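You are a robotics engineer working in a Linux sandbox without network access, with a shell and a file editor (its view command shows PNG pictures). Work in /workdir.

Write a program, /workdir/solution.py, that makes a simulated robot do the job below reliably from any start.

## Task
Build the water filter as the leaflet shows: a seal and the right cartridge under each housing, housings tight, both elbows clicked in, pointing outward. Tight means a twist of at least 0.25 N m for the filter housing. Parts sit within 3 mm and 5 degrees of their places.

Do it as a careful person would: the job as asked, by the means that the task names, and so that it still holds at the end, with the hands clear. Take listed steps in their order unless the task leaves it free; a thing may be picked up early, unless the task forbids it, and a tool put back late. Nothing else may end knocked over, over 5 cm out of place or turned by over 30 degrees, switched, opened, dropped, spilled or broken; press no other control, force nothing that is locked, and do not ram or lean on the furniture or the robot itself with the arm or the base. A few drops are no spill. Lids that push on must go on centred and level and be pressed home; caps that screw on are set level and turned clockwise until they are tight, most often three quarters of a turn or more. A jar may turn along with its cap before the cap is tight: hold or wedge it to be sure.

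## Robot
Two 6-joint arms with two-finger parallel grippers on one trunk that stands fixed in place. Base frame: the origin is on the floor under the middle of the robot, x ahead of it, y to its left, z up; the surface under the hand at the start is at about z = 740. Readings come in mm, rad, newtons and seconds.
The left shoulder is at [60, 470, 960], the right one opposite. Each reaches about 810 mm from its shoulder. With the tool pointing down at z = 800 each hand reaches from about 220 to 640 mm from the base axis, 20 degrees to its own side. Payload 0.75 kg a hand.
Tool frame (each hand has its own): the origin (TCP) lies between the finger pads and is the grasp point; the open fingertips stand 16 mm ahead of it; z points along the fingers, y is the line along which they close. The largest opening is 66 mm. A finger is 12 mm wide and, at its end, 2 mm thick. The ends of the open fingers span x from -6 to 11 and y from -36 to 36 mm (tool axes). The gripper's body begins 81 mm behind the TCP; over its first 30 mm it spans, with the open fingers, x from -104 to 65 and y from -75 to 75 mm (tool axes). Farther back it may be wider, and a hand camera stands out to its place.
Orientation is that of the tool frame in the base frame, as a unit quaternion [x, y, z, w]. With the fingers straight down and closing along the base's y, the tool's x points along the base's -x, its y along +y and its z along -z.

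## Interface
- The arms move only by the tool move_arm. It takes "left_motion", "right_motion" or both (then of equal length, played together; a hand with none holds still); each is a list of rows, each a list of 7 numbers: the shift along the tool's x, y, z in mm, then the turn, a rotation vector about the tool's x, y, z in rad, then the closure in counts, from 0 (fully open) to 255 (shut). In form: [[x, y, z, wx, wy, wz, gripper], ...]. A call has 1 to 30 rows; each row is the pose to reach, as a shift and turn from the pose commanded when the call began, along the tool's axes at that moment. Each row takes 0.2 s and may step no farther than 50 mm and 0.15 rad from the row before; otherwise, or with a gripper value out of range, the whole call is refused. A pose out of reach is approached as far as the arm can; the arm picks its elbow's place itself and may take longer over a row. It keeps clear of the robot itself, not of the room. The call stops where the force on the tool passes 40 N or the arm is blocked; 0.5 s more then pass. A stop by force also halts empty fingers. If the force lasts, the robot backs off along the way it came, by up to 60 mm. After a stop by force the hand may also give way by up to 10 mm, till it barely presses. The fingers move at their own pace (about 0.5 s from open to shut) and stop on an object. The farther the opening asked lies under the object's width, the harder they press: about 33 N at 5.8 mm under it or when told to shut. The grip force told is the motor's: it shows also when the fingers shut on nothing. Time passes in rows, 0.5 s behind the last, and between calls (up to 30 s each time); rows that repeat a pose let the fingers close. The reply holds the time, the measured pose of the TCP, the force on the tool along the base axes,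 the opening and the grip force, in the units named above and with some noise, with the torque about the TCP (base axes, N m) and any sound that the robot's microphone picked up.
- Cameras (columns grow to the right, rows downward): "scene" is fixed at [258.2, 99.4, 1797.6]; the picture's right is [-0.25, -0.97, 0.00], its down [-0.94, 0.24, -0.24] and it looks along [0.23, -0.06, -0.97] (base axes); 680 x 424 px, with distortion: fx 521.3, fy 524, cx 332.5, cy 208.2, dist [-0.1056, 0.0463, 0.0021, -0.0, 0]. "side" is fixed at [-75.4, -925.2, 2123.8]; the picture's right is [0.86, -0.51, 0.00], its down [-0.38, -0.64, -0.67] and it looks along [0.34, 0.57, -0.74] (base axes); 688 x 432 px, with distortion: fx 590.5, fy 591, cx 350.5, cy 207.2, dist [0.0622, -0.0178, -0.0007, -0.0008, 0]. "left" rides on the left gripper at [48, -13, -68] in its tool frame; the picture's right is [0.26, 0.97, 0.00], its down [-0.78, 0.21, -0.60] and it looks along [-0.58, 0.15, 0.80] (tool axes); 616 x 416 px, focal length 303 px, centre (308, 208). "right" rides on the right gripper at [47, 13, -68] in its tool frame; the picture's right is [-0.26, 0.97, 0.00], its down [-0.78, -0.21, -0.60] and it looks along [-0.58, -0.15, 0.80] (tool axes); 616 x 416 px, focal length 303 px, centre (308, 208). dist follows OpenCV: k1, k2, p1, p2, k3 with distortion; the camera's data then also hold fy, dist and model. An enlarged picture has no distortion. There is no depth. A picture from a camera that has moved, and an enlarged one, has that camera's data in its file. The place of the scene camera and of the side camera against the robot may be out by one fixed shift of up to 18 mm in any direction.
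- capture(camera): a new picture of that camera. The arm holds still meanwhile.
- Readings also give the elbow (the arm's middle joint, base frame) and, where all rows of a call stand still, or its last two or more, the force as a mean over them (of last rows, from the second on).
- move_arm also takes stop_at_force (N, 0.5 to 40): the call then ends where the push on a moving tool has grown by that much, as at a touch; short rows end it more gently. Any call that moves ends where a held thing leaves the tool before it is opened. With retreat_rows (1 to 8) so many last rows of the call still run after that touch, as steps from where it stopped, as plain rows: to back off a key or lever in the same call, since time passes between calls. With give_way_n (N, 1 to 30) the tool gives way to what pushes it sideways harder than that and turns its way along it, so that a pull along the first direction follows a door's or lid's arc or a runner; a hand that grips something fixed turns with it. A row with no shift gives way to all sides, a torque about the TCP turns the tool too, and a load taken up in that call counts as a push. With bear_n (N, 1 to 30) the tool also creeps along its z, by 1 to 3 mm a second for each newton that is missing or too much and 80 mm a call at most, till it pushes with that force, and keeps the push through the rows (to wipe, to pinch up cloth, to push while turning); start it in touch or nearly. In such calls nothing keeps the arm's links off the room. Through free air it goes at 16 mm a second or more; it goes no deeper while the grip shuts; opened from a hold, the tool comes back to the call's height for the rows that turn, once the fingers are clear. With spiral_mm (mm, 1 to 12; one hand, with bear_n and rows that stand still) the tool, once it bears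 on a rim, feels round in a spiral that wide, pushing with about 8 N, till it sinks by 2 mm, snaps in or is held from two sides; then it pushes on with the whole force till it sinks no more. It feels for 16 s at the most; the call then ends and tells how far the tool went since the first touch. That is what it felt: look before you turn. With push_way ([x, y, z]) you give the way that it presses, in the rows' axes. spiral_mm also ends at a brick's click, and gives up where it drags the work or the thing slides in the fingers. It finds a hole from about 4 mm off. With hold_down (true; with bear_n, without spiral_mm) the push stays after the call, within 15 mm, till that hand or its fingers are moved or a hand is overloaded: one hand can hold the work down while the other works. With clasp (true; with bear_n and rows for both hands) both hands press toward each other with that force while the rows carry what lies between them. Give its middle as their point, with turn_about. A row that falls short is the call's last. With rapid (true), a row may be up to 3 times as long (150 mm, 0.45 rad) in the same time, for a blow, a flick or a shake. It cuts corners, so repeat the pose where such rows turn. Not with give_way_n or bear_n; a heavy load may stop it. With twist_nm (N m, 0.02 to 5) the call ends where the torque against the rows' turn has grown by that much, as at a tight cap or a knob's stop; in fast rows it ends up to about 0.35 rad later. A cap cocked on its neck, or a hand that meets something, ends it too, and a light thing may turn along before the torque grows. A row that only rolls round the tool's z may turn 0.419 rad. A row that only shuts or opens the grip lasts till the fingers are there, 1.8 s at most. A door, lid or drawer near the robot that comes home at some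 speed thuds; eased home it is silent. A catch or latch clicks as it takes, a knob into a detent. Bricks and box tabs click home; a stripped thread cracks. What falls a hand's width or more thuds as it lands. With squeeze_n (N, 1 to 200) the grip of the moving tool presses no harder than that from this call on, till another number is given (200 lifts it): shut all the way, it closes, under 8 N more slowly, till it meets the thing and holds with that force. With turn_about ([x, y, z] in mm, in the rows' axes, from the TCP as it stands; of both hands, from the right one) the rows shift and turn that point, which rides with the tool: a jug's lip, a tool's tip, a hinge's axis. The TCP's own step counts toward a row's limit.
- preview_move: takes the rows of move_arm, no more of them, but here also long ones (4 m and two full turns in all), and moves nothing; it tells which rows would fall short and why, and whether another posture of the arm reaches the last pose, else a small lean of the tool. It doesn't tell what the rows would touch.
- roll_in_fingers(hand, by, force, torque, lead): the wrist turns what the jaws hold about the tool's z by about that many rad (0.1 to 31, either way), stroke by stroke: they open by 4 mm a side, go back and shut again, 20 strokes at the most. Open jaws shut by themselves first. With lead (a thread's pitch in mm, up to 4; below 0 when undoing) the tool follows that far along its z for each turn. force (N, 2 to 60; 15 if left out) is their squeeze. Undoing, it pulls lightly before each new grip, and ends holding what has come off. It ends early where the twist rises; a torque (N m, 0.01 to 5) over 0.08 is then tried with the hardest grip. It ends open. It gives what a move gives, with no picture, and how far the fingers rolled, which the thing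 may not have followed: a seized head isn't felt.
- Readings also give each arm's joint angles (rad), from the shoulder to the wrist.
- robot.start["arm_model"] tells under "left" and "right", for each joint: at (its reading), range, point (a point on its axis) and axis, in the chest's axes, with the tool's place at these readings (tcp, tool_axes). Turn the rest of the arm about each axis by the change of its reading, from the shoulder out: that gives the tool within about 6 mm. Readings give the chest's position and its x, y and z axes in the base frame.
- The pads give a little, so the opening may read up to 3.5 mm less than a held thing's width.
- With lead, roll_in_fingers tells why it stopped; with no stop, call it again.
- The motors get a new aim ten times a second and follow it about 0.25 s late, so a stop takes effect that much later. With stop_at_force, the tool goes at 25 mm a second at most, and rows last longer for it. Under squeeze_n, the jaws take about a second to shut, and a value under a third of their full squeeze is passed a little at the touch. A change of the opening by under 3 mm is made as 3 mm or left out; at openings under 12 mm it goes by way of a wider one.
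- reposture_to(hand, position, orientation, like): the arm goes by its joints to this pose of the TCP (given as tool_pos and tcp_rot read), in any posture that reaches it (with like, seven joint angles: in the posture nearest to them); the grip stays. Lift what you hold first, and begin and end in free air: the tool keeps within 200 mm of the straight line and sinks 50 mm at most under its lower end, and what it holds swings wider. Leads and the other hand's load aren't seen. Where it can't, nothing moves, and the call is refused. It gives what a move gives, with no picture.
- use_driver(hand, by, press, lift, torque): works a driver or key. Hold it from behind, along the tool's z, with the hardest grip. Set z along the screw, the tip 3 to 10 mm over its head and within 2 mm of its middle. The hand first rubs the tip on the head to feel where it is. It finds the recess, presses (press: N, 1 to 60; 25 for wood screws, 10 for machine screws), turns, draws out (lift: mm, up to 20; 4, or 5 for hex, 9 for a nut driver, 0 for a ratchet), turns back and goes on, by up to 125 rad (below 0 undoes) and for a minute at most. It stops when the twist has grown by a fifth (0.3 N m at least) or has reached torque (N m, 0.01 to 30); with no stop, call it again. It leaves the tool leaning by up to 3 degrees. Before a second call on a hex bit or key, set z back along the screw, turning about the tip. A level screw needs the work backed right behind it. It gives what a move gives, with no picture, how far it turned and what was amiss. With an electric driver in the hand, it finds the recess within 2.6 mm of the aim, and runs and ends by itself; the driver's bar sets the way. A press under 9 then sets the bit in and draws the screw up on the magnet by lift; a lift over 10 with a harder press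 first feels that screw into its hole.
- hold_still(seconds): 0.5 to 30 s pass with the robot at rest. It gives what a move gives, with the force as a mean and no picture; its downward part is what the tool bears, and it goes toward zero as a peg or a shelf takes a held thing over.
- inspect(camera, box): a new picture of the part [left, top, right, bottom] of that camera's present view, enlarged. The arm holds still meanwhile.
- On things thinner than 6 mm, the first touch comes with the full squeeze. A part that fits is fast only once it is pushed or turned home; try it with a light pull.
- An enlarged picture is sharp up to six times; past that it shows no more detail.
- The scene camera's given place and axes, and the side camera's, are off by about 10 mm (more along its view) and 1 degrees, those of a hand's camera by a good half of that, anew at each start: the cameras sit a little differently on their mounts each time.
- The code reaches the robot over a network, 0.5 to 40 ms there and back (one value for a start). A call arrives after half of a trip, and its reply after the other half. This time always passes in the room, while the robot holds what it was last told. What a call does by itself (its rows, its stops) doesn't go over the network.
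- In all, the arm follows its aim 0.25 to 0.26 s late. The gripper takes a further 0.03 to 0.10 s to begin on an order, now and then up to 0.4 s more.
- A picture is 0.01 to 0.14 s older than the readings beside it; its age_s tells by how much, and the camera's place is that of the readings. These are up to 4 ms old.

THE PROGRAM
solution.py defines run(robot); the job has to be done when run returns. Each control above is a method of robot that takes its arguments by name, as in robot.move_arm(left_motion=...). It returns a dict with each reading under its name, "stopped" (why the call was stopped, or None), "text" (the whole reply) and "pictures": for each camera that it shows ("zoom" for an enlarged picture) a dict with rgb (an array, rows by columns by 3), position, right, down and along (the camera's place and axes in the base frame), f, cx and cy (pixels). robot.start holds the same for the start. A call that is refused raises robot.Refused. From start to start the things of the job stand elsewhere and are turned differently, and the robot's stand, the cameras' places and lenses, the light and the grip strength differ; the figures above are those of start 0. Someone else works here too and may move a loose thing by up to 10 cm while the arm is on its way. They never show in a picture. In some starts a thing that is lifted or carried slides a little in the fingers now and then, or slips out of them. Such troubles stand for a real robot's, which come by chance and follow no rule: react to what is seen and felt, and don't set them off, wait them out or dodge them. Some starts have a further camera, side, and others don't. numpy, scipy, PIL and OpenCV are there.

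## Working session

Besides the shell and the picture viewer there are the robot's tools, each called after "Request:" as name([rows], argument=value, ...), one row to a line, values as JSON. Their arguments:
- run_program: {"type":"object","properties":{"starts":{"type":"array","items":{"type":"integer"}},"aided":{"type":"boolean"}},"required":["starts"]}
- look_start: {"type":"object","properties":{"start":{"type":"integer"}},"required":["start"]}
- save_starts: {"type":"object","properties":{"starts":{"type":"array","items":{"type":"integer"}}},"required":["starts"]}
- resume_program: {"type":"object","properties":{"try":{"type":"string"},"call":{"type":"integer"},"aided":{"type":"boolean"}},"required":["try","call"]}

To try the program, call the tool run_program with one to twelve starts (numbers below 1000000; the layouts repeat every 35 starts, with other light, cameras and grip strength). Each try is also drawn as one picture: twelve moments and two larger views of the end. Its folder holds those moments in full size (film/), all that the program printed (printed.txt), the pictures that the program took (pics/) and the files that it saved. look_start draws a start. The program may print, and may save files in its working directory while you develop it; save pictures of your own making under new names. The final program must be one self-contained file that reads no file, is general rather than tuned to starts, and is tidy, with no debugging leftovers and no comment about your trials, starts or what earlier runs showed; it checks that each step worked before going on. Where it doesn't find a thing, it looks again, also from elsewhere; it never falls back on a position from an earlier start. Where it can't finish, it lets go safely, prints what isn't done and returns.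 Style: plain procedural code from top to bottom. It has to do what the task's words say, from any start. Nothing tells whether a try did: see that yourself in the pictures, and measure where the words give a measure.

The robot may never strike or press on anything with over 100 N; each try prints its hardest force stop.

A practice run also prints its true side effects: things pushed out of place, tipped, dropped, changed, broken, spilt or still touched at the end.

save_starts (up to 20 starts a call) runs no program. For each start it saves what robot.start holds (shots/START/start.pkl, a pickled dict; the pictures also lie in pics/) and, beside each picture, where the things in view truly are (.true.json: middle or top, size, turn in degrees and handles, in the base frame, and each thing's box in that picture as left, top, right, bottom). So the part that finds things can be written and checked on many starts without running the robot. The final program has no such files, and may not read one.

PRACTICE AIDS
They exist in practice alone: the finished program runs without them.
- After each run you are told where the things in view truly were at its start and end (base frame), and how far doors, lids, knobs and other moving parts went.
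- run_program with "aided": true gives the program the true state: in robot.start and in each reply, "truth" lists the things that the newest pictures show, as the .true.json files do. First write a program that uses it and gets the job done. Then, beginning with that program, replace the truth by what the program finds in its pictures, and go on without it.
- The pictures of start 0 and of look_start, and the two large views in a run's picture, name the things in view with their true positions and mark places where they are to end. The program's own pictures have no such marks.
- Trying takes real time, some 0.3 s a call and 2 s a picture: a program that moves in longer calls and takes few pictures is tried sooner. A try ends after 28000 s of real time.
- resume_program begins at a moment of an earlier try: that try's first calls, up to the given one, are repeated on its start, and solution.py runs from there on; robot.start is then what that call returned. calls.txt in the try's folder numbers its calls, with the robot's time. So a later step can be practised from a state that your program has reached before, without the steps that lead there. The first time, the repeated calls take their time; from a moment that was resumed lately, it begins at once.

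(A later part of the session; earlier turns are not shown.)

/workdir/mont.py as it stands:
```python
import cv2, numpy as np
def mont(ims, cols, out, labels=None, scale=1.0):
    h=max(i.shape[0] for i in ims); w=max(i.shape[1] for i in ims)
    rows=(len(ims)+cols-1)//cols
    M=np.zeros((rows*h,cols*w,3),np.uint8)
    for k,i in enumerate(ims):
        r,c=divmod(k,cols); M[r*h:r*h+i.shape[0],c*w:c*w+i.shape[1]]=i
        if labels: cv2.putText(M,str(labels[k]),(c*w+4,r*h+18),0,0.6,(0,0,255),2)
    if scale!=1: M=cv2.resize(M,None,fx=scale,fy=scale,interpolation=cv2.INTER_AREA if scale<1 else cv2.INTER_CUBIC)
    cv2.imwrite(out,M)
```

```bash
cd /workdir; wc -l src/*.py; cat dv.py; cat hooks.py
```

```text
   129 src/10_geom.py
   239 src/20_arm.py
   272 src/30_vision.py
    35 src/35_pictures.py
   207 src/40_things.py
   175 src/50_room.py
   138 src/60_calibration.py
   102 src/65_survey.py
   207 src/70_grasps.py
   328 src/80_handling.py
   109 src/85_housings.py
   116 src/88_elbows.py
   139 src/90_main.py
  2196 total
import sys,glob,pickle,json; sys.path.insert(0,'/workdir')
for _f in sorted(glob.glob('/workdir/src/*.py')): exec(compile(open(_f).read(),_f,'exec'))
from mont import mont
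np.set_printoptions(precision=2,suppress=True,linewidth=200)
def bgr(v,z=1): return cv2.resize(np.ascontiguousarray(np.clip(v.rgb,0,255)[:,:,::-1]).astype(np.uint8),None,fx=z,fy=z,interpolation=cv2.INTER_CUBIC)
def draw(v,T,model,im=None,col=(0,255,0),z=1):
    if im is None: im=bgr(v,z)
    _,n,u=outline(v,inv(v.T)@T,model)
    for p in u: cv2.circle(im,tuple(np.round(((p+.5)*z-.5)*16).astype(int)),12,col,-1,cv2.LINE_AA,4)
    return im
def loadpic(f):
    p=json.load(open(f[:-4]+'.json')); p['rgb']=cv2.imread(f)[:,:,::-1]; return p
"""dev instrumentation: logs calls, draws fits; save/restore job state for resume_program"""
from dv import *
import dv,time,os
N=dict(calls=0,pic=0,sv=0); LIMIT=[2200]; TRUTH=[None]; T0=time.time(); VERB=[False]; JOB=[None]
def L(*a):
    with open('log.txt','a') as f: print(*a,file=f)
def tilt(T): return np.degrees(lean(T))
class Proxy:
    def __init__(s,r): s.r=r; s.start=r.start; s.Refused=r.Refused; s.t=0; s.wait=0
    def __getattr__(s,n):
        f=getattr(s.r,n)
        def g(**k):
            N['calls']+=1; assert N['calls']<LIMIT[0]
            t0=time.time()
            try: r=f(**k)
            except s.Refused as e: L('   # REFUSED',N['calls'],e); raise
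            s.wait+=time.time()-t0; s.t=r.get('time_s',s.t); s.last=r
            if r.get('truth'): TRUTH[0]=r['truth']
            if n in('move_arm','hold_still'):
                extra=[l for l in r['text'].split('\n') if not l.startswith(('left_','right_','chest','time_s')) and l.strip() and 'joints allow' not in l]
                extra=[l for l in extra if l!=r['stopped'] and not l.startswith('stops so')]
                if extra or r['stopped']: L('   #',N['calls'],(r['stopped'] or '').split(';')[0],extra)
            return r
        return g
def near_truth(kind,T):
    if not TRUTH[0]: return ''
    c={'seal':[0,0,2],'housing':[0,0,71]}.get(kind.name,[8,0,6.15] if 'elbow' in kind.name else [0,0,51]); p=apply(T,c)
    tt=[t for t in TRUTH[0] if kind.name in t['name']]
    if not tt: return ''
    t=min(tt,key=lambda t:norm(np.array(t['centre'])-p)); return f"| true-est {(np.array(t['centre'])-p).round(1)} tilt {t['tilt']} yaw {t['yaw']}"
def wrapf(name,after,before=None):
    f=getattr(dv,name)
    def g(*a,**k):
        if before: before(*a,**k)
        r=f(*a,**k); after(r,*a,**k); return r
    setattr(dv,name,g)
def pack(view): return Record(**{**vars(view),'rgb':cv2.imencode('.png',np.clip(view.rgb,0,255).astype(np.uint8))[1],'channels':{},'hidden':None if view.hidden is None else cv2.imencode('.png',np.clip(view.hidden*6,0,65000).astype(np.uint16))[1]})
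def unpack(v): return Record(**{**vars(v),'rgb':cv2.imdecode(v.rgb,-1).astype(np.float32),'channels':{},'hidden':None if v.hidden is None else cv2.imdecode(v.hidden,-1).astype(np.float32)/6})
def loadfit(f):
    v,n,*rest=pickle.load(open(f,'rb')); return (unpack(v),KINDS[n],*rest)
def _fit(r,view,kind,poses,moves,prior,cov):
    if sys._getframe(2).f_code.co_name=='fit_loose': return
    N['pic']+=1; im=draw(view,prior,kind.model,col=(0,0,255)); im=draw(view,r.T,kind.model,im)
    cv2.putText(im,f"c{N['calls']} {kind.name} {r.share:.2f} {r.count}",(120,16),0,.55,(0,255,255),2); cv2.imwrite(f"fit{N['pic']:03d}.jpg",im)
    pickle.dump((pack(view),kind.name,poses,moves,prior,cov,r,sys._getframe(2).f_code.co_name,near_truth(kind,r.T)),open(f"fit{N['pic']:03d}.pkl",'wb'))
    d=difference(r.T,prior); L(f"  fit{N['pic']} c{N['calls']} {sys._getframe(2).f_code.co_name} share {r.share:.2f} n {r.count} moved",(apply(r.T,kind.middle)-apply(prior,kind.middle)).round(1),np.degrees(d[3:]).round(1),'lean %.1f'%tilt(r.T),'hd %.1f'%np.degrees(heading(r.T[:3,0])) if kind in ELBOWS else '',near_truth(kind,r.T))
TRACE=[]
def _any(r,views,kind,centre,*a):
    N['pic']+=1; im=np.hstack([cv2.resize(draw(v,r.T,kind.model),(616,416)) for v in views]); cv2.imwrite(f"fit{N['pic']:03d}.jpg",cv2.resize(im,(924,312)))
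    pickle.dump(([pack(v) for v in views],kind.name,centre,r),open(f"any{N['pic']:03d}.pkl",'wb'))
    L(f"  fit{N['pic']} c{N['calls']} anyhow share {r.share:.2f} n {r.count} at",apply(r.T,kind.middle).round(1),'par %.0f'%np.degrees(np.arccos(unit(views[0].T[:3,3]-centre)@unit(views[1].T[:3,3]-centre))),'lean %.1f'%tilt(r.T),'hd %.1f'%np.degrees(heading(r.T[:3,0])),near_truth(kind,r.T))
def _presearch(job,view,*a):
    N['missing']=[t for t in job.fixtures[1:]+job.parts if t.T is None]
def _search(r,job,view,*a):
    if not N['missing']: return
    N['sv']+=1; view.hidden=None; im=bgr(view)
    for t in job.fixtures+job.parts:
        if t.T is not None: draw(view,t.T,t.kind.model,im,(0,0,255) if any(t is m for m in N['missing']) else (0,255,0))
    cv2.imwrite(f"sv{N['sv']:02d}.jpg",im); pickle.dump(pack(view),open(f"sv{N['sv']:02d}.pkl",'wb'))
    L(f"search{N['sv']} c{N['calls']}",[(t.kind.name,None if t.T is None else (middle(t).round().tolist(),round(float(likeness(view,t.kind,t.T)),2))) for t in N['missing']])
def install():
    wrapf('make_job',lambda r,*a:JOB.__setitem__(0,r))
    wrapf('fit_near',_fit); wrapf('fit_loose',_fit); wrapf('search',_search,_presearch)
    wrapf('glide',lambda r,job,arm,s,goal,*a,**k:L(f"  glide c{N['calls']} short %.1f"%r,(difference(goal,tool(arm))*[1,1,1,57,57,57]).round(1),'F',arm.wrench[:3],*(['STALL clear %.1f'%clearance(obstacles(job),*arm_balls(arm,joints(arm)))] if r>3.5 else [])))
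    wrapf('correct',lambda r,arm,e:VERB[0] and L("      err",e*[1,1,1,57,57,57],arm.way))
    wrapf('set_opening',lambda r,job,arm,w,**k:w==0 and L(f"  shut c{N['calls']} ->",arm.width,job.robot.last[arm.hand+'_grasp_force']))
    wrapf('travel',lambda r,job,arm,g:r or (L('  TRAVEL FAILED',arm.hand,joints(arm),g),setattr(job,'dbg',(arm.hand,g)),save(job,f"tf{N['calls']}")))
    wrapf('plan',lambda r,job,t,g:L(f" plan c{N['calls']}",t.kind.name,middle(t).round(),'lean %.0f'%tilt(t.T),r and f"{r.arm.hand} tilt {np.degrees(np.arccos(-r.grasp.T[2,2])):.0f} w {r.grasp.width} roll {r.grasp.T[2,0]>0} cost {r.cost:.1f} to {r.goal.T[:3,3].round()} final {r.goal.final}"))
    wrapf('plan_shift',lambda r,job,t:L(f" SHIFT c{N['calls']}",r and f"{r.arm.hand} tilt {180-tilt(t.T@r.grasp.T):.0f} w {r.grasp.width} cost {r.cost:.1f} to {r.goal.T[:3,3].round()}"))
    wrapf('look_out',lambda r,job,arm,tg,*a,**k:L(f"  look_out c{N['calls']} {arm.hand}",r,((tool(arm)@arm.mount)[:3,3]-tg).round()))
    wrapf('stroke',lambda r,job,arm,h,n:L(f"  stroke c{N['calls']} {np.degrees(r[0]):.0f} of {6*(n-1)}",r[1],(tool(arm)[:3,3]-h.T[:3,3]).round(1),job.robot.last[arm.hand+'_wrist_torque'],job.robot.last[arm.hand+'_wrist_force']))
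    wrapf('nip_up',lambda r,job,arm,h:L(f"  nip c{N['calls']}",r,arm.wrench))
    wrapf('plan_stroke',lambda r,*a:L(' plan_stroke',r and (r[0].hand,round(180-tilt(r[1])),r[1][2,0]>0,r[2])))
    wrapf('plan_swivel',lambda r,job,e,seat:L(' plan_swivel err %.1f'%np.degrees(off_aim(e,seat)),r and (r.arm.hand,round(180-tilt(r.grasp.T)),r.grasp.width,bool(r.grasp.T[2,0]>0),round(np.degrees(r.turn)))))
    wrapf('is_loose',lambda r,job,arm:L(f"  is_loose c{N['calls']}",r,round(tool(arm)[2,3]-N['z'],1),job.robot.last[arm.hand+'_wrist_force']),lambda job,arm:N.__setitem__('z',tool(arm)[2,3]))
    wrapf('bear',lambda r,job,arm,f:L(f"  bear c{N['calls']}",f[2],r,arm.wrench,(tool(arm)@arm.hold)[:3,3].round(1),'hd %.1f'%np.degrees(heading((tool(arm)@arm.hold)[:3,0])),arm.width,near_truth(arm.held.kind,tool(arm)@arm.hold)))
    wrapf('fit_anyhow',_any); wrapf('study',lambda r,job,t,c:L(f" study c{N['calls']} {t.kind.name}",r,c.round()))
    wrapf('look_at_board',lambda r,job,v:job.fixtures[2].T is not None and norm(job.fixtures[2].T[:3,3]-N['bd'][:3,3])>1.5 and L('  board moved',(difference(job.fixtures[2].T,N['bd'])*[1,1,1,57,57,57]).round(1)),lambda job,v:N.__setitem__('bd',job.fixtures[2].T))
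    wrapf('correct',lambda r,arm,e:TRACE.append((N['calls'],arm.hand,sys._getframe(2).f_back.f_code.co_name,e,arm.way.copy(),arm.trim.copy(),arm.wrench.copy(),arm.read.copy(),inverse(arm.nominal_stand,arm.aim))))
    wrapf('is_gone',lambda r,job,v,t:r and L('  GONE',t.kind.name,middle(t).round()))
    wrapf('calibrate_arm',lambda r,job,arm:L(f"calibrate c{N['calls']} {arm.hand}",r,'mount %.2f'%arm.mount_share,(arm.offsets*1e3).round(),(difference(arm.stand,arm.nominal_stand)*[1,1,1,1e3,1e3,1e3]).round(1),job.manifold.T[:3,3].round(1),sum(s.hand==arm.hand for s in job.sightings)))
    for n in ('screw_on','pick','set_down','lower','put_aside','press_home','pull_out','click_in','look_around','fasten'):
        wrapf(n,lambda r,*a,n=n:L(f" {n} c{N['calls']}",r))
    def pre(job,steps,step):
        L(f"ATTEMPT {step.name} try {step.tries} c{N['calls']} t{job.robot.t:.0f} real {time.time()-T0:.0f} waited {job.robot.wait:.0f}"); job.steps=steps; save(job,f"a{N['calls']}",False)
    wrapf('attempt',lambda *a:None,pre)
KINDS={k.name:k for k in PARTS+[BASE,BOARD,LEAFLET]}
def save(job,tag,say=True):
    r,job.robot=job.robot,None; things=job.parts+job.fixtures+getattr(job,'steps',[])
    for t in things: t.kind=t.kind.name
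    kept=[t.failed for t in job.parts]
    for t in job.parts: t.failed=[Record(arm=m.arm,grasp=m.grasp) for m in t.failed]
    pickle.dump(job,open(f'state_{tag}.pkl','wb')); job.robot=r
    if not os.path.exists('start.pkl'): pickle.dump(r.start,open('start.pkl','wb'))
    for t in things: t.kind=KINDS[t.kind]
    for t,k in zip(job.parts,kept): t.failed=k
    if say: L(f"== state {tag} at call {N['calls']}")
def restore(robot,f):
    job=pickle.load(open(f,'rb'))
    job,start=job if isinstance(job,tuple) else (job,pickle.load(open(os.path.dirname(f)+'/start.pkl','rb')))
    job.robot=robot; robot.start=start
    for t in job.parts+job.fixtures+getattr(job,'steps',[]): t.kind=KINDS[t.kind]
    for h,arm in job.arms.items():
        for k in ('stand','nominal_stand'): vars(arm).setdefault(k,pose([60,-470*SIDE[h],960]))
    for t in job.parts+job.fixtures:
        for k,v in vars(make_thing(None)).items(): vars(t).setdefault(k,v)
        if isinstance(t.failed,dict): t.failed=[]
    return job
def offline(f): return restore(Record(),f)
def main(robot):
    robot=Proxy(robot)
    try: dv.run(robot)
    finally: pickle.dump(TRACE,open('trace.pkl','wb')); L(f"END c{N['calls']} t{robot.t:.0f} real {time.time()-T0:.0f} waited {robot.wait:.0f} cpu {time.process_time():.0f}")
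```

```bash
cd /workdir; cat src/30_vision.py src/35_pictures.py
```

```text
# ---------------------------------------------------------------- cameras and outline fitting

def as_view(picture, T=None):
    """A picture with its lens data; T replaces the camera pose that came with it."""
    if T is None:
        U, _, V = np.linalg.svd(np.array([picture["right"], picture["down"], picture["along"]]).T)
        T = pose(picture["position"], U @ V)
    dist = picture.get("dist")
    return Record(T=T, f=np.array([picture["f"], picture.get("fy", picture["f"])], float),
                  centre=np.array([picture["cx"], picture["cy"]]) - 0.5,
                  dist=None if dist is None else np.array(dist, float),
                  rgb=np.asarray(picture["rgb"], np.float32), channels={}, hidden=None)


def pixel(view, points):
    """Pixels of points given in the camera's own frame."""
    x = points[..., :2] / np.maximum(points[..., 2:], 1.0)
    if view.dist is not None:
        k1, k2, p1, p2, k3 = view.dist
        a, b = x[..., 0], x[..., 1]
        r = np.minimum(a * a + b * b, 1.5)
        gain = 1 + r * (k1 + r * (k2 + r * k3))
        x = np.stack([a * gain + 2 * p1 * a * b + p2 * (r + 2 * a * a),
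                      b * gain + p1 * (r + 2 * b * b) + 2 * p2 * a * b], -1)
    return x * view.f + view.centre


def project(view, points):
    return pixel(view, apply(inv(view.T), points))


def at_height(view, pixels, z):
    """Where the rays through these pixels meet the level z."""
    x = (np.asarray(pixels, float) - view.centre) / view.f
    if view.dist is not None:
        x = cv2.undistortPoints(x.reshape(-1, 1, 2), np.eye(3), view.dist).reshape(x.shape)
    ray = np.concatenate([x, np.ones_like(x[..., :1])], -1) @ view.T[:3, :3].T
    return view.T[:3, 3] + ray * (z - view.T[2, 3]) / ray[..., 2:]


def in_picture(view, u, margin=3):
    size = np.array(view.rgb.shape[1::-1])
    return ((u > margin) & (u < size - 1 - margin)).all(-1)


def sample(image, u):
    """Image values at (fractional) pixels."""
    flat = u.reshape(-1, 2).astype(np.float32)
    grid = np.pad(flat, ((0, -len(flat) % 512 + 512), (0, 0))).reshape(-1, 512, 2)
    values = cv2.remap(image, grid, None, cv2.INTER_LINEAR, borderMode=cv2.BORDER_REPLICATE)
    return values.reshape((-1,) + image.shape[2:])[:len(flat)].reshape(u.shape[:-1] + image.shape[2:])


def channel(view, colour):
    """An image that is high on things of this colour."""
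    if colour not in view.channels:
        r, g, b = np.moveaxis(cv2.GaussianBlur(view.rgb, (0, 0), 0.7), 2, 0)
        grey = (r + g + b) / 3
        if colour == "blue":
            image = (b - r) / (0.5 * (b + r) + 90)
        elif colour == "red":
            image = (r - g) / (0.5 * (r + g) + 90)
        elif colour == "orange":
            image = (r - b) / (0.5 * (r + b) + 90)
        elif colour == "white":
            image = np.log(np.minimum(np.minimum(r, g), b) + 120) * 1.6
        else:
            image = -np.log(np.maximum(np.maximum(r, g), b) + 60) * 1.2
        view.channels[colour] = image.astype(np.float32)
    return view.channels[colour]


def hulls(view, M, pieces):
    """For each convex piece at pose M (camera frame): its outline's corners, own and in pixels."""
    result = []
    for piece in pieces:
        seen = apply(M, piece)
        if seen[:, 2].min() < 8:
            continue
        u = pixel(view, seen)
        order = cv2.convexHull(u.astype(np.float32), clockwise=False, returnPoints=False)[:, 0]
        if len(order) > 2:
            result.append((piece[order], u[order], seen[order, 2]))
    return result


def covered(u, corners, margin=0.0):
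    """Which pixels lie within a convex outline, grown by the margin."""
    edge = unit(np.roll(corners, -1, 0) - corners)
    normal = np.stack([edge[:, 1], -edge[:, 0]], 1)
    return (u @ normal.T - (corners * normal).sum(1)).max(1) < margin


def silhouette(view, M, pieces, count=160):
    """Points on the outer outline of convex pieces, with their outward normals in the picture."""
    shapes = hulls(view, M, pieces)
    points, normals = [np.zeros((0, 3))], [np.zeros((0, 2))]
    if shapes:
        extent = np.ptp(np.clip(np.concatenate([s[1] for s in shapes]), 0, 700), axis=0)
        spacing = max(2 * extent.sum() / count, 0.7)
    for k, (own, u, depth) in enumerate(shapes):
        step = np.roll(u, -1, 0) - u
        run = np.r_[0, np.cumsum(norm(step))]
        along = np.arange(spacing / 2, run[-1], spacing)
        i = np.searchsorted(run, along, "right") - 1
        j = (i + 1) % len(u)
        t = (along - run[i]) / (run[i + 1] - run[i])
        normal = unit(np.stack([step[i, 1], -step[i, 0]], 1))
        outside = u[i] + t[:, None] * step[i] + 0.6 * normal
        keep = in_picture(view, outside)
        for other, shape in enumerate(shapes):
            if other != k:
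                keep &= ~covered(outside, shape[1])
        t = t * depth[i] / (t * depth[i] + (1 - t) * depth[j])
        points.append((own[i] + t[:, None] * (own[j] - own[i]))[keep])
        normals.append(normal[keep])
    return np.concatenate(points), np.concatenate(normals)


def crease(view, M, marks):
    """The same for fixed edges; each mark is a point, its tangent and the way to the low side."""
    seen = apply(M, marks[:, 0])
    u = pixel(view, seen)
    tangent, low = (pixel(view, seen + 0.1 * marks[:, k] @ M[:3, :3].T) - u for k in (1, 2))
    normal = unit(np.stack([tangent[:, 1], -tangent[:, 0]], 1))
    normal *= np.sign((normal * low).sum(1))[:, None]
    keep = (seen[:, 2] > 8) & in_picture(view, u)
    return marks[keep, 0], normal[keep]


def round_marks(centre, radius, n, sign=1):
    out = circle(1, 0, n)
    return np.stack([centre + radius * out, np.cross(UP, out), sign * out], 1)


def straight_marks(a, b, low, n):
    a, b = np.array(a, float), np.array(b, float)
    t = (np.arange(n)[:, None] + 0.5) / n
    return np.stack([a + (b - a) * t, np.tile(unit(b - a), (n, 1)), np.tile(low, (n, 1))], 1)


def torus_marks(M, radius, tube, n=64):
    """Inner and outer outline of a ring as the camera sees it."""
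    middle = circle(radius, tube, n)
    tangent = np.cross(UP, circle(1, 0, n))
    across = unit(np.cross(tangent, middle - inv(M)[:3, 3]))
    return np.concatenate([np.stack([middle + s * tube * across, tangent, s * across], 1) for s in (1, -1)])


def edges(view, M, model, count):
    """Edge points of a model at pose M (camera frame), and their normals in the picture."""
    found = [silhouette(view, M, model.pieces, count)]
    if model.torus:
        found.append(crease(view, M, torus_marks(M, *model.torus)))
    if model.marks is not None:
        found.append(crease(view, M, model.marks))
    return [np.concatenate(column) for column in zip(*found)]


def outline(view, M, model):
    """The edge points that nothing known hides, with their normals and pixels."""
    points, normals = edges(view, M, model, 160)
    u = pixel(view, apply(M, points))
    if view.hidden is not None and len(u):
        keep = sample(view.hidden, u) > apply(M, points)[:, 2]
        points, normals, u = points[keep], normals[keep], u[keep]
    return points, normals, u


def edge_offsets(view, model, u, normals, spread):
    """Distance along each normal to the likeliest edge, and how clear that edge is (0 to 1)."""
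    reach = int(2.5 * spread + 3)
    s = np.arange(-reach, reach + 0.01, 0.5)
    profile = sample(channel(view, model.colour), u[:, None] + normals[:, None] * s[None, :, None])
    fall = profile[:, :-2] - profile[:, 2:]
    fall = np.abs(fall) if model.either_way else np.maximum(fall, 0)
    s = s[1:-1]
    best = (fall ** 2 / (1 + fall / (4 * model.contrast)) * np.exp(-s ** 2 / (2 * spread ** 2))).argmax(1)
    weight = fall ** 2 * (np.abs(s[None] - s[best][:, None]) <= 1.6)
    strength = fall[np.arange(len(best)), best]
    return (weight * s).sum(1) / (weight.sum(1) + 1e-12), strength ** 2 / (strength ** 2 + model.contrast ** 2)


def edge_terms(view, T, model, spread):
    """Edge offsets of a model at pose T, their change with the model's own twist, and weights."""
    M = inv(view.T) @ T
    points, normals, u = outline(view, M, model)
    if len(points) < 4:
        return np.zeros(0), np.zeros((0, 6)), np.zeros(0)
    offsets, clear = edge_offsets(view, model, u, normals, spread)
    seen = apply(M, points)
    grad = np.stack([((pixel(view, seen + 0.01 * axis) - u) * normals).sum(1) / 0.01 for axis in M[:3, :3].T], 1)
    return offsets, np.hstack([grad, np.cross(points, grad)]), clear


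def doubt(T, frame, shift, turn):
    """Covariance of pose T that may be off by so much along and about the axes of a frame."""
    R = frame[:3, :3]
    lever = np.cross(R.T, T[:3, 3] - frame[:3, 3]).T
    A = np.block([[R, lever], [np.zeros((3, 3)), R]]) * np.r_[np.broadcast_to(shift, 3), np.broadcast_to(turn, 3)]
    return A @ A.T


def fit_pose(views, model, T, covariance, spreads=(8, 6, 4, 3, 2, 1.5, 1.2), prior=None):
    """Fits a model's outline to the views from pose T; it is drawn toward the prior pose (or T).

    The result holds the pose, the share of the outline that lies on clear edges, their count,
    and the information that the edges gave.
    """
    prior = T if prior is None else prior
    stiffness = np.linalg.inv(covariance)
    for spread in spreads:
        terms = [edge_terms(view, T, model, spread) for view in views]
        offsets, J, clear = (np.concatenate(column) for column in zip(*terms))
        if len(offsets) < 12:
            return Record(T=prior, share=0.0, count=0, info=np.zeros((6, 6)))
        J = J @ np.kron(np.eye(2), T[:3, :3].T)
        x = np.zeros(6)
        for k in range(6):
            scale = spread * (1.0 if k < 2 else 0.5)
            weight = clear / (1 + ((offsets - J @ x) / scale) ** 2) ** 2 / spread ** 2
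            info = J.T @ (J * weight[:, None])
            x = np.linalg.solve(info + stiffness, J.T @ (weight * offsets) - stiffness @ difference(T, prior))
        T = moved(T, x)
    good = (np.abs(offsets - J @ x) < spreads[-1]) & (clear > 0.35)
    return Record(T=T, share=good.mean(), count=int(good.sum()), info=info)


def edge_field(view, model, blur):
    """Direction in which the model's channel falls, of length near 1 on clear edges."""
    key = (model.colour, model.contrast, blur)
    if key not in view.channels:
        image = cv2.GaussianBlur(channel(view, model.colour), (0, 0), blur)
        field = -np.dstack([cv2.Sobel(image, cv2.CV_32F, 1, 0), cv2.Sobel(image, cv2.CV_32F, 0, 1)]) / 8
        view.channels[key] = field / (norm(field)[..., None] + np.float32(0.25 * model.contrast / (blur + 0.5)))
    return view.channels[key]


def move_scores(view, model, T, moves, blur, count=70):
    """How well the outline at pose T, after each of the moves, lies on edges (0 to 1)."""
    points, normals = edges(view, inv(view.T) @ T, model, count)
    if len(points) < 12:
        return np.zeros(len(moves))
    keep = np.linspace(0, len(points) - 1, min(count, len(points))).astype(int)
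    seen = apply(inv(view.T) @ moves @ T, points[keep])
    u = pixel(view, seen)
    match = (sample(edge_field(view, model, blur), u) * normals[keep]).sum(-1)
    match = (np.abs(match) if model.either_way else np.maximum(match, 0)) ** 3 * in_picture(view, u)
    if view.hidden is None:
        return match.mean(1)
    shown = sample(view.hidden, u) > seen[..., 2]
    return (match * shown).sum(1) / np.where(shown, 1, 0.3).sum(1)


def grid(reach, pitch):
    """Points that fill a box of these half sizes."""
    lines = [np.arange(-(r // p), r // p + 1) * p for r, p in zip(reach, np.broadcast_to(pitch, len(reach)))]
    return np.stack(np.meshgrid(*lines), -1).reshape(-1, len(reach))


def best_start(view, model, poses, moves, blur):
    """Of these poses, each after every one of the moves, the one whose outline meets the most edges."""
    scores = np.array([move_scores(view, model, T, moves, blur) for T in poses])
    i, j = np.unravel_index(scores.argmax(), scores.shape)
    return moves[j] @ poses[i]


def make_model(colour, pieces=(), marks=None, torus=None, contrast=0.04, either_way=False):
    return Record(colour=colour, pieces=list(pieces), marks=marks, torus=torus, contrast=contrast,
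                  either_way=either_way)


# ---------------------------------------------------------------- taking pictures

TABLE = 740.0
WORK_AREA = cuboid([200, -700, TABLE], [860, 700, TABLE + 60])


def enlarge(job, camera, box, T=None):
    """An enlarged view of a box (left, top, right, bottom) of a camera's picture."""
    height, width = job.robot.start["pictures"][camera]["rgb"].shape[:2]
    box = np.clip(np.round(box), 0, [width, height, width, height]).astype(int)
    return as_view(job.robot.inspect(camera=camera, box=box.tolist())["pictures"]["zoom"], T)


def table_view(job):
    """The work area as the scene camera sees it, stitched from enlarged pictures."""
    whole = as_view(job.robot.start["pictures"]["scene"], job.scene)
    size = np.array(whole.rgb.shape[1::-1])
    corners = np.clip(project(whole, WORK_AREA), 0, size)
    low, span = corners.min(0), np.ptp(corners, axis=0)
    scale = norm(whole.T[:3, 3] - WORK_AREA.mean(0)) / whole.f[0] / 1.35
    counts = np.ceil(span * scale / size - 0.15).astype(int)
    tile = span / counts
    tiles = [enlarge(job, "scene", np.r_[low + tile * k - 8, low + tile * k + tile + 8], whole.T)
             for k in np.ndindex(*counts)]
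    f = whole.f[0] * scale
    first = np.min([-t.centre / t.f for t in tiles], 0) * f
    last = np.max([(t.rgb.shape[1::-1] - t.centre) / t.f for t in tiles], 0) * f
    rgb = np.empty(tuple((last - first).astype(int)[::-1]) + (3,), np.float32)
    rgb[:] = np.median(tiles[0].rgb, (0, 1))
    for t in tiles:
        warp = np.c_[np.diag(f / t.f), -t.centre * f / t.f - first]
        cv2.warpAffine(t.rgb, warp, rgb.shape[1::-1], rgb, cv2.INTER_LINEAR, cv2.BORDER_TRANSPARENT)
    return Record(T=whole.T, f=np.array([f, f]), centre=-first, dist=None, rgb=rgb, channels={}, hidden=None)
```

```bash
cd /workdir; cat src/40_things.py src/90_main.py
```

```text
# ---------------------------------------------------------------- shapes of the things

DECK = 40.0                      # height of the manifold's top over the table
PITCH, PORT = 85.0, 148.0        # bosses and ports along the manifold
BOSS, SPIGOT, COLLAR = 12.0, 30.0, 3.2    # heights over the manifold's top

MANIFOLD = make_model("white", marks=np.concatenate(
    [straight_marks([s * 40.1, -170, 0], [s * 40.1, 170, 0], [s, 0, 0], 70) for s in (-1, 1)]
    + [straight_marks([-40, s * 170, 0], [40, s * 170, 0], [0, s, 0], 24) for s in (-1, 1)]
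    + [round_marks([0, s * PORT, 1.4], 10.35, 20, -1) for s in (-1, 1)]
    + [round_marks([0, s * PITCH, BOSS + 0.2], 21.5, 30) for s in (-1, 0, 1)]
    + [round_marks([0, s * PITCH, SPIGOT], 4.95, 10) for s in (-1, 0, 1)]))


def block(low, high, T=np.eye(4), is_round=False):
    """A box that takes up room; a round one is a cylinder about its z axis."""
    low, high = np.array(low, float), np.array(high, float)
    return Record(T=T @ pose((low + high) / 2), half=(high - low) / 2, is_round=is_round)


def drum(radius, bottom, top, T=np.eye(4)):
    return block([-radius, -radius, bottom], [radius, radius, top], T, True)


def resting(R, middle, height, turns):
    """Poses with the middle over the origin and this far above the table, turned all ways."""
    lying = pose([0, 0, TABLE + height], R) @ pose(-np.array(middle, float))
    return [pose(R=spin(2, angle)) @ lying for angle in turns]


def fan(count, span=2 * np.pi):
    return np.arange(count) * span / count


def make_kind(name, model, blocks, middle, rests, level, pitch):
    """level: how far its colour channel stands out; pitch: step of the search for it."""
    return Record(name=name, model=model, blocks=blocks, middle=np.array(middle, float), rests=rests,
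                  level=level, pitch=pitch)


def cartridge_kind(name, colour, level):
    bore = round_marks([0, 0, 101.6], 8.3, 24, 1 if colour == "black" else -1)
    pieces = [lathe((r, low), (r, high)) for r, low, high in ((20.9, 0.4, 7), (20.5, 7, 95), (20.9, 95, 101.6))]
    model = make_model(colour, pieces, bore, either_way=colour == "white")
    rests = resting(np.eye(3), [0, 0, 51], 51, [0]) + resting(spin(1, np.pi / 2), [0, 0, 51], 21, fan(24))
    return make_kind(name, model, [drum(21, 0, 102)], [0, 0, 51], rests, level, 4)


def elbow_kind(colour):
    branch = pose([0, 0, 18.1], spin(1, np.pi / 2))
    model = make_model(colour, [lathe((3.25, -15.7), (4.7, -13.7), (4.7, 0), n=20),
                                lathe((9, 0), (9, 24.9), (6.3, 28), n=24),
                                apply(branch, lathe((7.85, 0), (7.85, 22), n=24))], contrast=0.06)
    blocks = [drum(4.7, -15.7, 0), drum(9, 0, 28), drum(7.85, 0, 25, branch)]
    rests = [T for s in (1, -1) for T in resting(spin(1, 0.045) @ spin(0, s * np.pi / 2), [4, 0, 12], 8.9, fan(24))]
    return make_kind(colour + " elbow", model, blocks, [4, 0, 12], rests, 0.25, 2.5)


HOUSING = make_kind(
    "housing",
    make_model("blue", [lathe((28.65, 0.3), (28.65, 14)), lathe((27.15, 14), (27.15, 106)),
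                        lathe((27.5, 106), (27.5, 117), (20.2, 121.8)), lathe((17.4, 121.8), (17.4, 141.8), n=6)],
               contrast=0.035),
    [drum(29, 0, 14), drum(27.6, 14, 121), drum(17.4, 121, 142)], [0, 0, 65],
    resting(np.eye(3), [0, 0, 65], 65, [0]) + resting(spin(1, 1.584), [0, 0, 65], 28.3, fan(36)), 0.25, 5)
SEAL = make_kind("seal", make_model("black", torus=(26.3, 2.0), contrast=0.08), [drum(28.3, 0, 4)], [0, 0, 2],
                 [pose([0, 0, TABLE])], 0.35, 2)
CARTRIDGES = [cartridge_kind("sediment cartridge", "white", 0.25), cartridge_kind("carbon cartridge", "black", 0.15),
              cartridge_kind("softener cartridge", "orange", 0.4)]
ELBOWS = [elbow_kind("red"), elbow_kind("blue")]
BOARD = make_kind(
    "board", make_model("orange", [cuboid([-110, -65, 0], [110, 65, 7])]),
    [block([-110, -65, 0], [110, 65, 8])] + [drum(12, 0, 21, pose([85, y, 0])) for y in (-27, 27)]
    + [block([x - 14, y - 31, 0], [x + 14, y + 31, 18]) for x, y in ((-77, -32), (13, -32), (-32, 31))],
    [0, 0, 0], resting(np.eye(3), [0, 0, 0], 0, fan(36, np.pi) - np.pi), 0.25, 6)
LEAFLET = make_kind(
    "leaflet", make_model("white", [np.array([[0, s * 210, 0] for s in (-1, 1)]
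                                             + [[149, s * 210, 265] for s in (-1, 1)], float)]),
    [block([0, -210, 0], [90, 210, 304], pose(R=spin(1, 0.512)))],
    [40, 0, 70], resting(np.eye(3), [40, 0, 70], 70, np.radians(np.arange(-20, 21, 2))), 0.15, 6)
BASE = make_kind(
    "manifold", MANIFOLD,
    [block([-40, -170, -DECK], [40, 170, 0]), block([-46, -190, -DECK], [46, 190, 4 - DECK])]
    + [drum(r, 0, h, pose([0, y, 0])) for y in (-PITCH, 0, PITCH) for r, h in ((23, BOSS), (6, SPIGOT))],
    [0, 0, 0], resting(np.eye(3), [0, 0, 0], DECK, np.radians(np.arange(-20, 21, 2))), 0.15, 4)
LONG = CARTRIDGES + [HOUSING]
PARTS = [HOUSING] * 3 + CARTRIDGES + ELBOWS + [SEAL] * 3


def middle(thing):
    return apply(thing.T, thing.kind.middle)


# ---------------------------------------------------------------- finding things

def hide_behind(view, T, pieces):
    """Notes in the view that these convex pieces hide what lies behind them."""
    if view.hidden is None:
        view.hidden = np.full(view.rgb.shape[:2], 1e4, np.float32)
    for _, u, depth in hulls(view, inv(view.T) @ T, pieces):
        mask = np.zeros(view.hidden.shape, np.uint8)
        corners = np.clip(u, -5000, 5000).round().astype(np.int32)
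        cv2.fillConvexPoly(mask, corners, 1)
        cv2.polylines(mask, [corners], True, 1, 5)
        view.hidden[(mask > 0) & (view.hidden > depth.min())] = depth.min()


def rest_doubt(kind, T, across, leaning=False):
    """How a thing that rests somewhere may be off: mostly along its support, unless it leans on something."""
    height, tilt = (3, 0.15) if leaning else (0.4, 0.02) if kind in ELBOWS else (1.5, 0.008)
    return (doubt(T, pose(apply(T, kind.middle)), [across, across, height], [tilt, tilt, 0.18])
            + doubt(T, T, 0, [0, 0, 0.3 * (kind is HOUSING)]))


def laid_flat(kind, T, fixtures):
    """The pose of rest on the table, or on a fixture's flat top, that is nearest to T."""
    matters = [1, 1, 1] if kind in ELBOWS else [0, 0, 1]
    rest = min(kind.rests, key=lambda R: norm((R[2, :3] - T[2, :3]) * matters))
    turn = (heading(T[:3, 2]) - heading(rest[:3, 2])) * (lean(rest) > 0.5)
    centre = apply(T, kind.middle)
    flat = pose(np.r_[centre[:2], ground(fixtures, centre[None])], spin(2, turn)) @ rest
    return flat if kind in ELBOWS else unspun(flat, T)


def ground(fixtures, points):
    """Height over the table of the flat top that lies under each point."""
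    height = np.zeros(len(points))
    for fixture in fixtures:
        for part in fixture.kind.blocks:
            T = fixture.T @ part.T
            if not part.is_round and lean(T) < 0.1:
                over = (np.abs(apply(inv(T), points))[:, :2] < part.half[:2] + 3).all(1)
                height = np.maximum(height, over * (T[2, 3] + part.half[2] - TABLE))
    return height


def likeness(view, kind, T):
    """How much the view looks like this kind of thing at pose T, by outline and by colour (0 to 1)."""
    score = move_scores(view, kind.model, T, np.eye(4)[None], 0.8, 200)[0]
    _, _, u = outline(view, inv(view.T) @ T, kind.model)
    if len(u) < 12:
        return 0.0
    if kind.model.pieces:
        image = channel(view, kind.model.colour)
        inside = np.concatenate([u + share * (u.mean(0) - u) for share in (0.15, 0.3, 0.5)])
        tint = np.percentile(sample(image, inside), 75) - np.median(image[::8, ::8])
        score *= np.clip(tint / kind.level, 0, 1)
    return score


def attitudes(kind):
    """Poses with the middle at the origin that, between them, show a kind of thing in all its different ways."""
    count, turns = (100, fan(16)) if kind in ELBOWS else (300, fan(1))
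    k = np.arange(count)
    slope = np.arccos(1 - (k + 0.5) / count * (2 if kind is HOUSING or kind in ELBOWS else 1))
    R = (spin(2, 2.4 * k) @ spin(1, slope))[:, None] @ spin(2, turns)
    return pose(R=R.reshape(-1, 3, 3)) @ pose(-kind.middle)


def fit_anyhow(views, kind, centre, reach=28):
    """Fit to two views of a thing in any attitude, with its middle within reach of the centre."""
    pixels_per_mm = [view.f[0] / norm(view.T[:3, 3] - centre) for view in views]
    blurs = [round(max(0.8, 0.4 * kind.pitch * each), 1) for each in pixels_per_mm]
    across = pose(grid((reach, reach, 0), max(kind.pitch, 3)) @ views[0].T[:3, :3].T)
    found = []
    for T in shifted(attitudes(kind), centre):
        scores = move_scores(views[0], kind.model, T, across, blurs[0], 48)
        found.append((scores.max(), across[scores.argmax()] @ T))
    spreads = np.mean(pixels_per_mm) * np.array([4, 3, 2, 1.5, 1, 0.7, 0.6]) + 0.4
    fits = []
    for _, T in sorted(found, key=lambda item: -item[0])[:30]:
        along = pose(grid([reach], 2) * unit(apply(T, kind.middle) - views[0].T[:3, 3]))
        T = best_start(views[1], kind.model, [T], along, blurs[1])
        fits.append(fit_pose(views, kind.model, T, doubt(T, T @ pose(kind.middle), 10, 0.4), spreads))
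    return max(fits, key=lambda fit: fit.share * np.sqrt(fit.count))


def scan(view, kind, centre, reach, fixtures=(), count=8):
    """Fits of a kind of thing at rest within reach (x, y) of the centre, the best first."""
    pixels_per_mm = view.f[0] / norm(view.T[:3, 3] - np.r_[centre[:2], TABLE])
    image = channel(view, kind.model.colour)
    marked = (image - np.median(image[::8, ::8]) > kind.level).astype(np.uint8)
    marked = cv2.dilate(marked, np.ones((int(50 * pixels_per_mm) + 1,) * 2, np.uint8))
    spots = grid((*reach, 0), kind.pitch) + np.r_[centre[:2], 0]
    u = project(view, spots + apply(kind.rests[0], kind.middle))
    spots = spots[in_picture(view, u) & (sample(marked, u) > 0)]
    spots[:, 2] = ground(fixtures, spots)
    cells, cell = np.unique(np.round(spots / 60) * 60, axis=0, return_inverse=True)
    blur = round(max(0.8, 0.4 * kind.pitch * pixels_per_mm), 1)
    found = []
    for k, place in enumerate(cells):
        moves = pose(spots[cell.ravel() == k] - place)
        for rest in kind.rests:
            scores = move_scores(view, kind.model, shifted(rest, place), moves, blur, 48)
            found.append((scores.max(), moves[scores.argmax()] @ shifted(rest, place)))
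    fits, tried = [], []
    for _, T in sorted(found, key=lambda item: -item[0])[:300]:
        if len(tried) < count and all(norm(apply(T, kind.middle) - apply(S, kind.middle)) > 25
                                      or np.trace(T[:3, :3] @ S[:3, :3].T) < 2.5 for S in tried):
            tried.append(T)
            covariance = rest_doubt(kind, T, 6, kind in ELBOWS)
            fit = fit_pose([view], kind.model, T, covariance, blur * np.array([2, 1.5, 1, 1]) + 0.4)
            fit.score = likeness(view, kind, fit.T)
            fits.append(fit)
    return sorted(fits, key=lambda fit: -fit.score)


# ---------------------------------------------------------------- the job

TRIES = 12      # for each step, stopovers included
AWKWARD = 28    # cost of a way, beyond which an elbow is first moved into the open


def list_steps(job):
    """The leaflet's steps in their order; the manifold's y axis points to its red inlet."""
    def step(stage, kind, y, z, place, turn=0.0):
        return Record(stage=stage, kind=kind, seat=job.manifold.T @ pose([0, y, z], spin(2, turn)), part=None, tries=0,
                      name=f"{kind.name} at the {place}")
    stations = [(-PITCH, "outlet end"), (0, "middle"), (PITCH, "inlet end")]
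    return ([step(0, SEAL, y, 0, place) for y, place in stations[::-1]]
            + [step(1, kind, y, BOSS, place) for kind, (y, place) in zip(CARTRIDGES[::-1], stations)]
            + [step(2, HOUSING, y, THREAD_END, place) for y, place in stations]
            + [step(3, ELBOWS[0], PORT, COLLAR, "inlet", np.pi / 2),
               step(3, ELBOWS[1], -PORT, COLLAR, "outlet", -np.pi / 2)])


def goal_of(step):
    """Where the fingers let go of the step's part."""
    if step.kind is SEAL:
        return make_goal(shifted(step.seat, (BOSS + 2.5) * UP), (30, 0), 1, 4)
    if step.kind is HOUSING:
        return make_goal(shifted(step.seat, (THREAD_START - THREAD_END) * UP), (130, 112, 10, -5), 3, 3.5)
    if step.kind in ELBOWS:
        return make_goal(shifted(step.seat, 5 * UP), (34, 21, 14, 0), 2, 5, aimed=True)
    return make_goal(step.seat, (56, 26, -2), 2, 13)


def is_on(part, step):
    return part.kind is step.kind and is_at(part, step.seat)


def carry(job, part, leg):
    """Takes a part along one leg of its way; tells whether it was let go at the end of the whole way."""
    arm = leg.arm
    part.failed.append(leg)
    if not pick(job, part, leg):
        return False
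    if not set_down(job, arm, leg.goal):
        put_aside(job, arm)
        return False
    part.failed.pop()
    if leg.goal.final and part.kind is HOUSING:
        part.T = leg.goal.T
        stroke(job, arm, part, 12)
    let_go(job, arm)
    if part.T is not None and not leg.goal.final and not look_at(job, arm, part):
        study(job, part, middle(part))
    return leg.goal.final


def fasten(job, part, step):
    """Finishes the step for a part that is on its seat; tells whether it is then as it should be."""
    if part.kind in ELBOWS:
        return click_in(job, part, step.seat, goal_of(step))
    tight = part.kind is not HOUSING or screw_on(job, part)
    home = look_at_seat(job, part, step.seat) and is_home(part, step.seat) and tight
    part.fast = home and part.kind is HOUSING
    return home


def find_again(job, part, step):
    """Looks for a lost part where the scene camera had the best hint of it, on its seat, and then all over."""
    if not (part.hint is not None and study(job, part, part.hint) or look_at_seat(job, part, step.seat)):
        look_around(job, [part])


def attempt(job, steps, step):
    """One try at a step: finds a part for it, moves that part on and, once it is there, fastens it."""
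    spare = [p for p in job.parts if p.kind is step.kind and not any(p is s.part for s in steps)]
    for part in spare:
        if is_on(part, step) and fasten(job, part, step):
            step.part = part
            return
    free = [p for p in spare if p.T is not None and not any(is_on(p, s) for s in steps if s is not step)]
    if not free:
        lost = [p for p in spare if p.T is None]
        if lost:
            find_again(job, lost[0], step)
        return
    in_the_way = [p for p in free if norm(middle(p)[:2] - step.seat[:2, 3]) < 35]
    for part in sorted(in_the_way or free, key=lambda p: (len(p.failed) // 2, norm(middle(p) - job.manifold.T[:3, 3]))):
        if part.kind in ELBOWS and not part.studied and room_for(job, part, part.T) < 18:
            if not study(job, part, middle(part)):
                return
        leg = None if is_on(part, step) and part.kind is HOUSING else plan(job, part, goal_of(step))
        if part.kind in ELBOWS and not is_on(part, step) and (leg is None or leg.cost > AWKWARD):
            leg = plan_shift(job, part) or leg
        if leg is None and not part.studied and not is_on(part, step):
            study(job, part, middle(part))
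        if leg is not None:
            if carry(job, part, leg):
                if part.T is None or part.kind is HOUSING:
                    part.T = goal_of(step).T
                step.part = part if fasten(job, part, step) else None
            return


def next_step(steps):
    """The step to try now; a later stage waits till the earlier ones are complete."""
    for step in steps:
        if step.part is not None and step.part.T is None:
            step.part = None
    todo = [s for s in steps if s.part is None]
    ready = [s for s in todo if s.stage == todo[0].stage and s.tries < TRIES]
    return min(ready, key=lambda s: s.tries // 4, default=None)


def set_up(job):
    """Clears the view, finds the things and calibrates both arms; tells whether all that worked."""
    for arm in job.arms.values():
        follow(job, arm, [joints(arm) - [0, 0.25, 0, 0, 0, 0], parked(arm)])
    for _ in range(3):
        view = table_view(job)
        if find_manifold(job, view):
            search(job, view, WORK_AREA.mean(0), np.ptp(WORK_AREA, axis=0)[:2] / 2)
            return all(calibrate_arm(job, arm) and park(job, arm) for arm in job.arms.values())
    return False


def run(robot):
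    job = make_job(robot)
    if not set_up(job):
        print("Nothing is built: the manifold could not be measured.")
        return
    steps = list_steps(job)
    while True:
        survey(job)
        step = next_step(steps)
        if step is None:
            break
        step.tries += 1
        attempt(job, steps, step)
    missing = [step.name for step in steps if step.part is None]
    print("Not done: " + "; ".join(missing) if missing else "The filter is built.")
```

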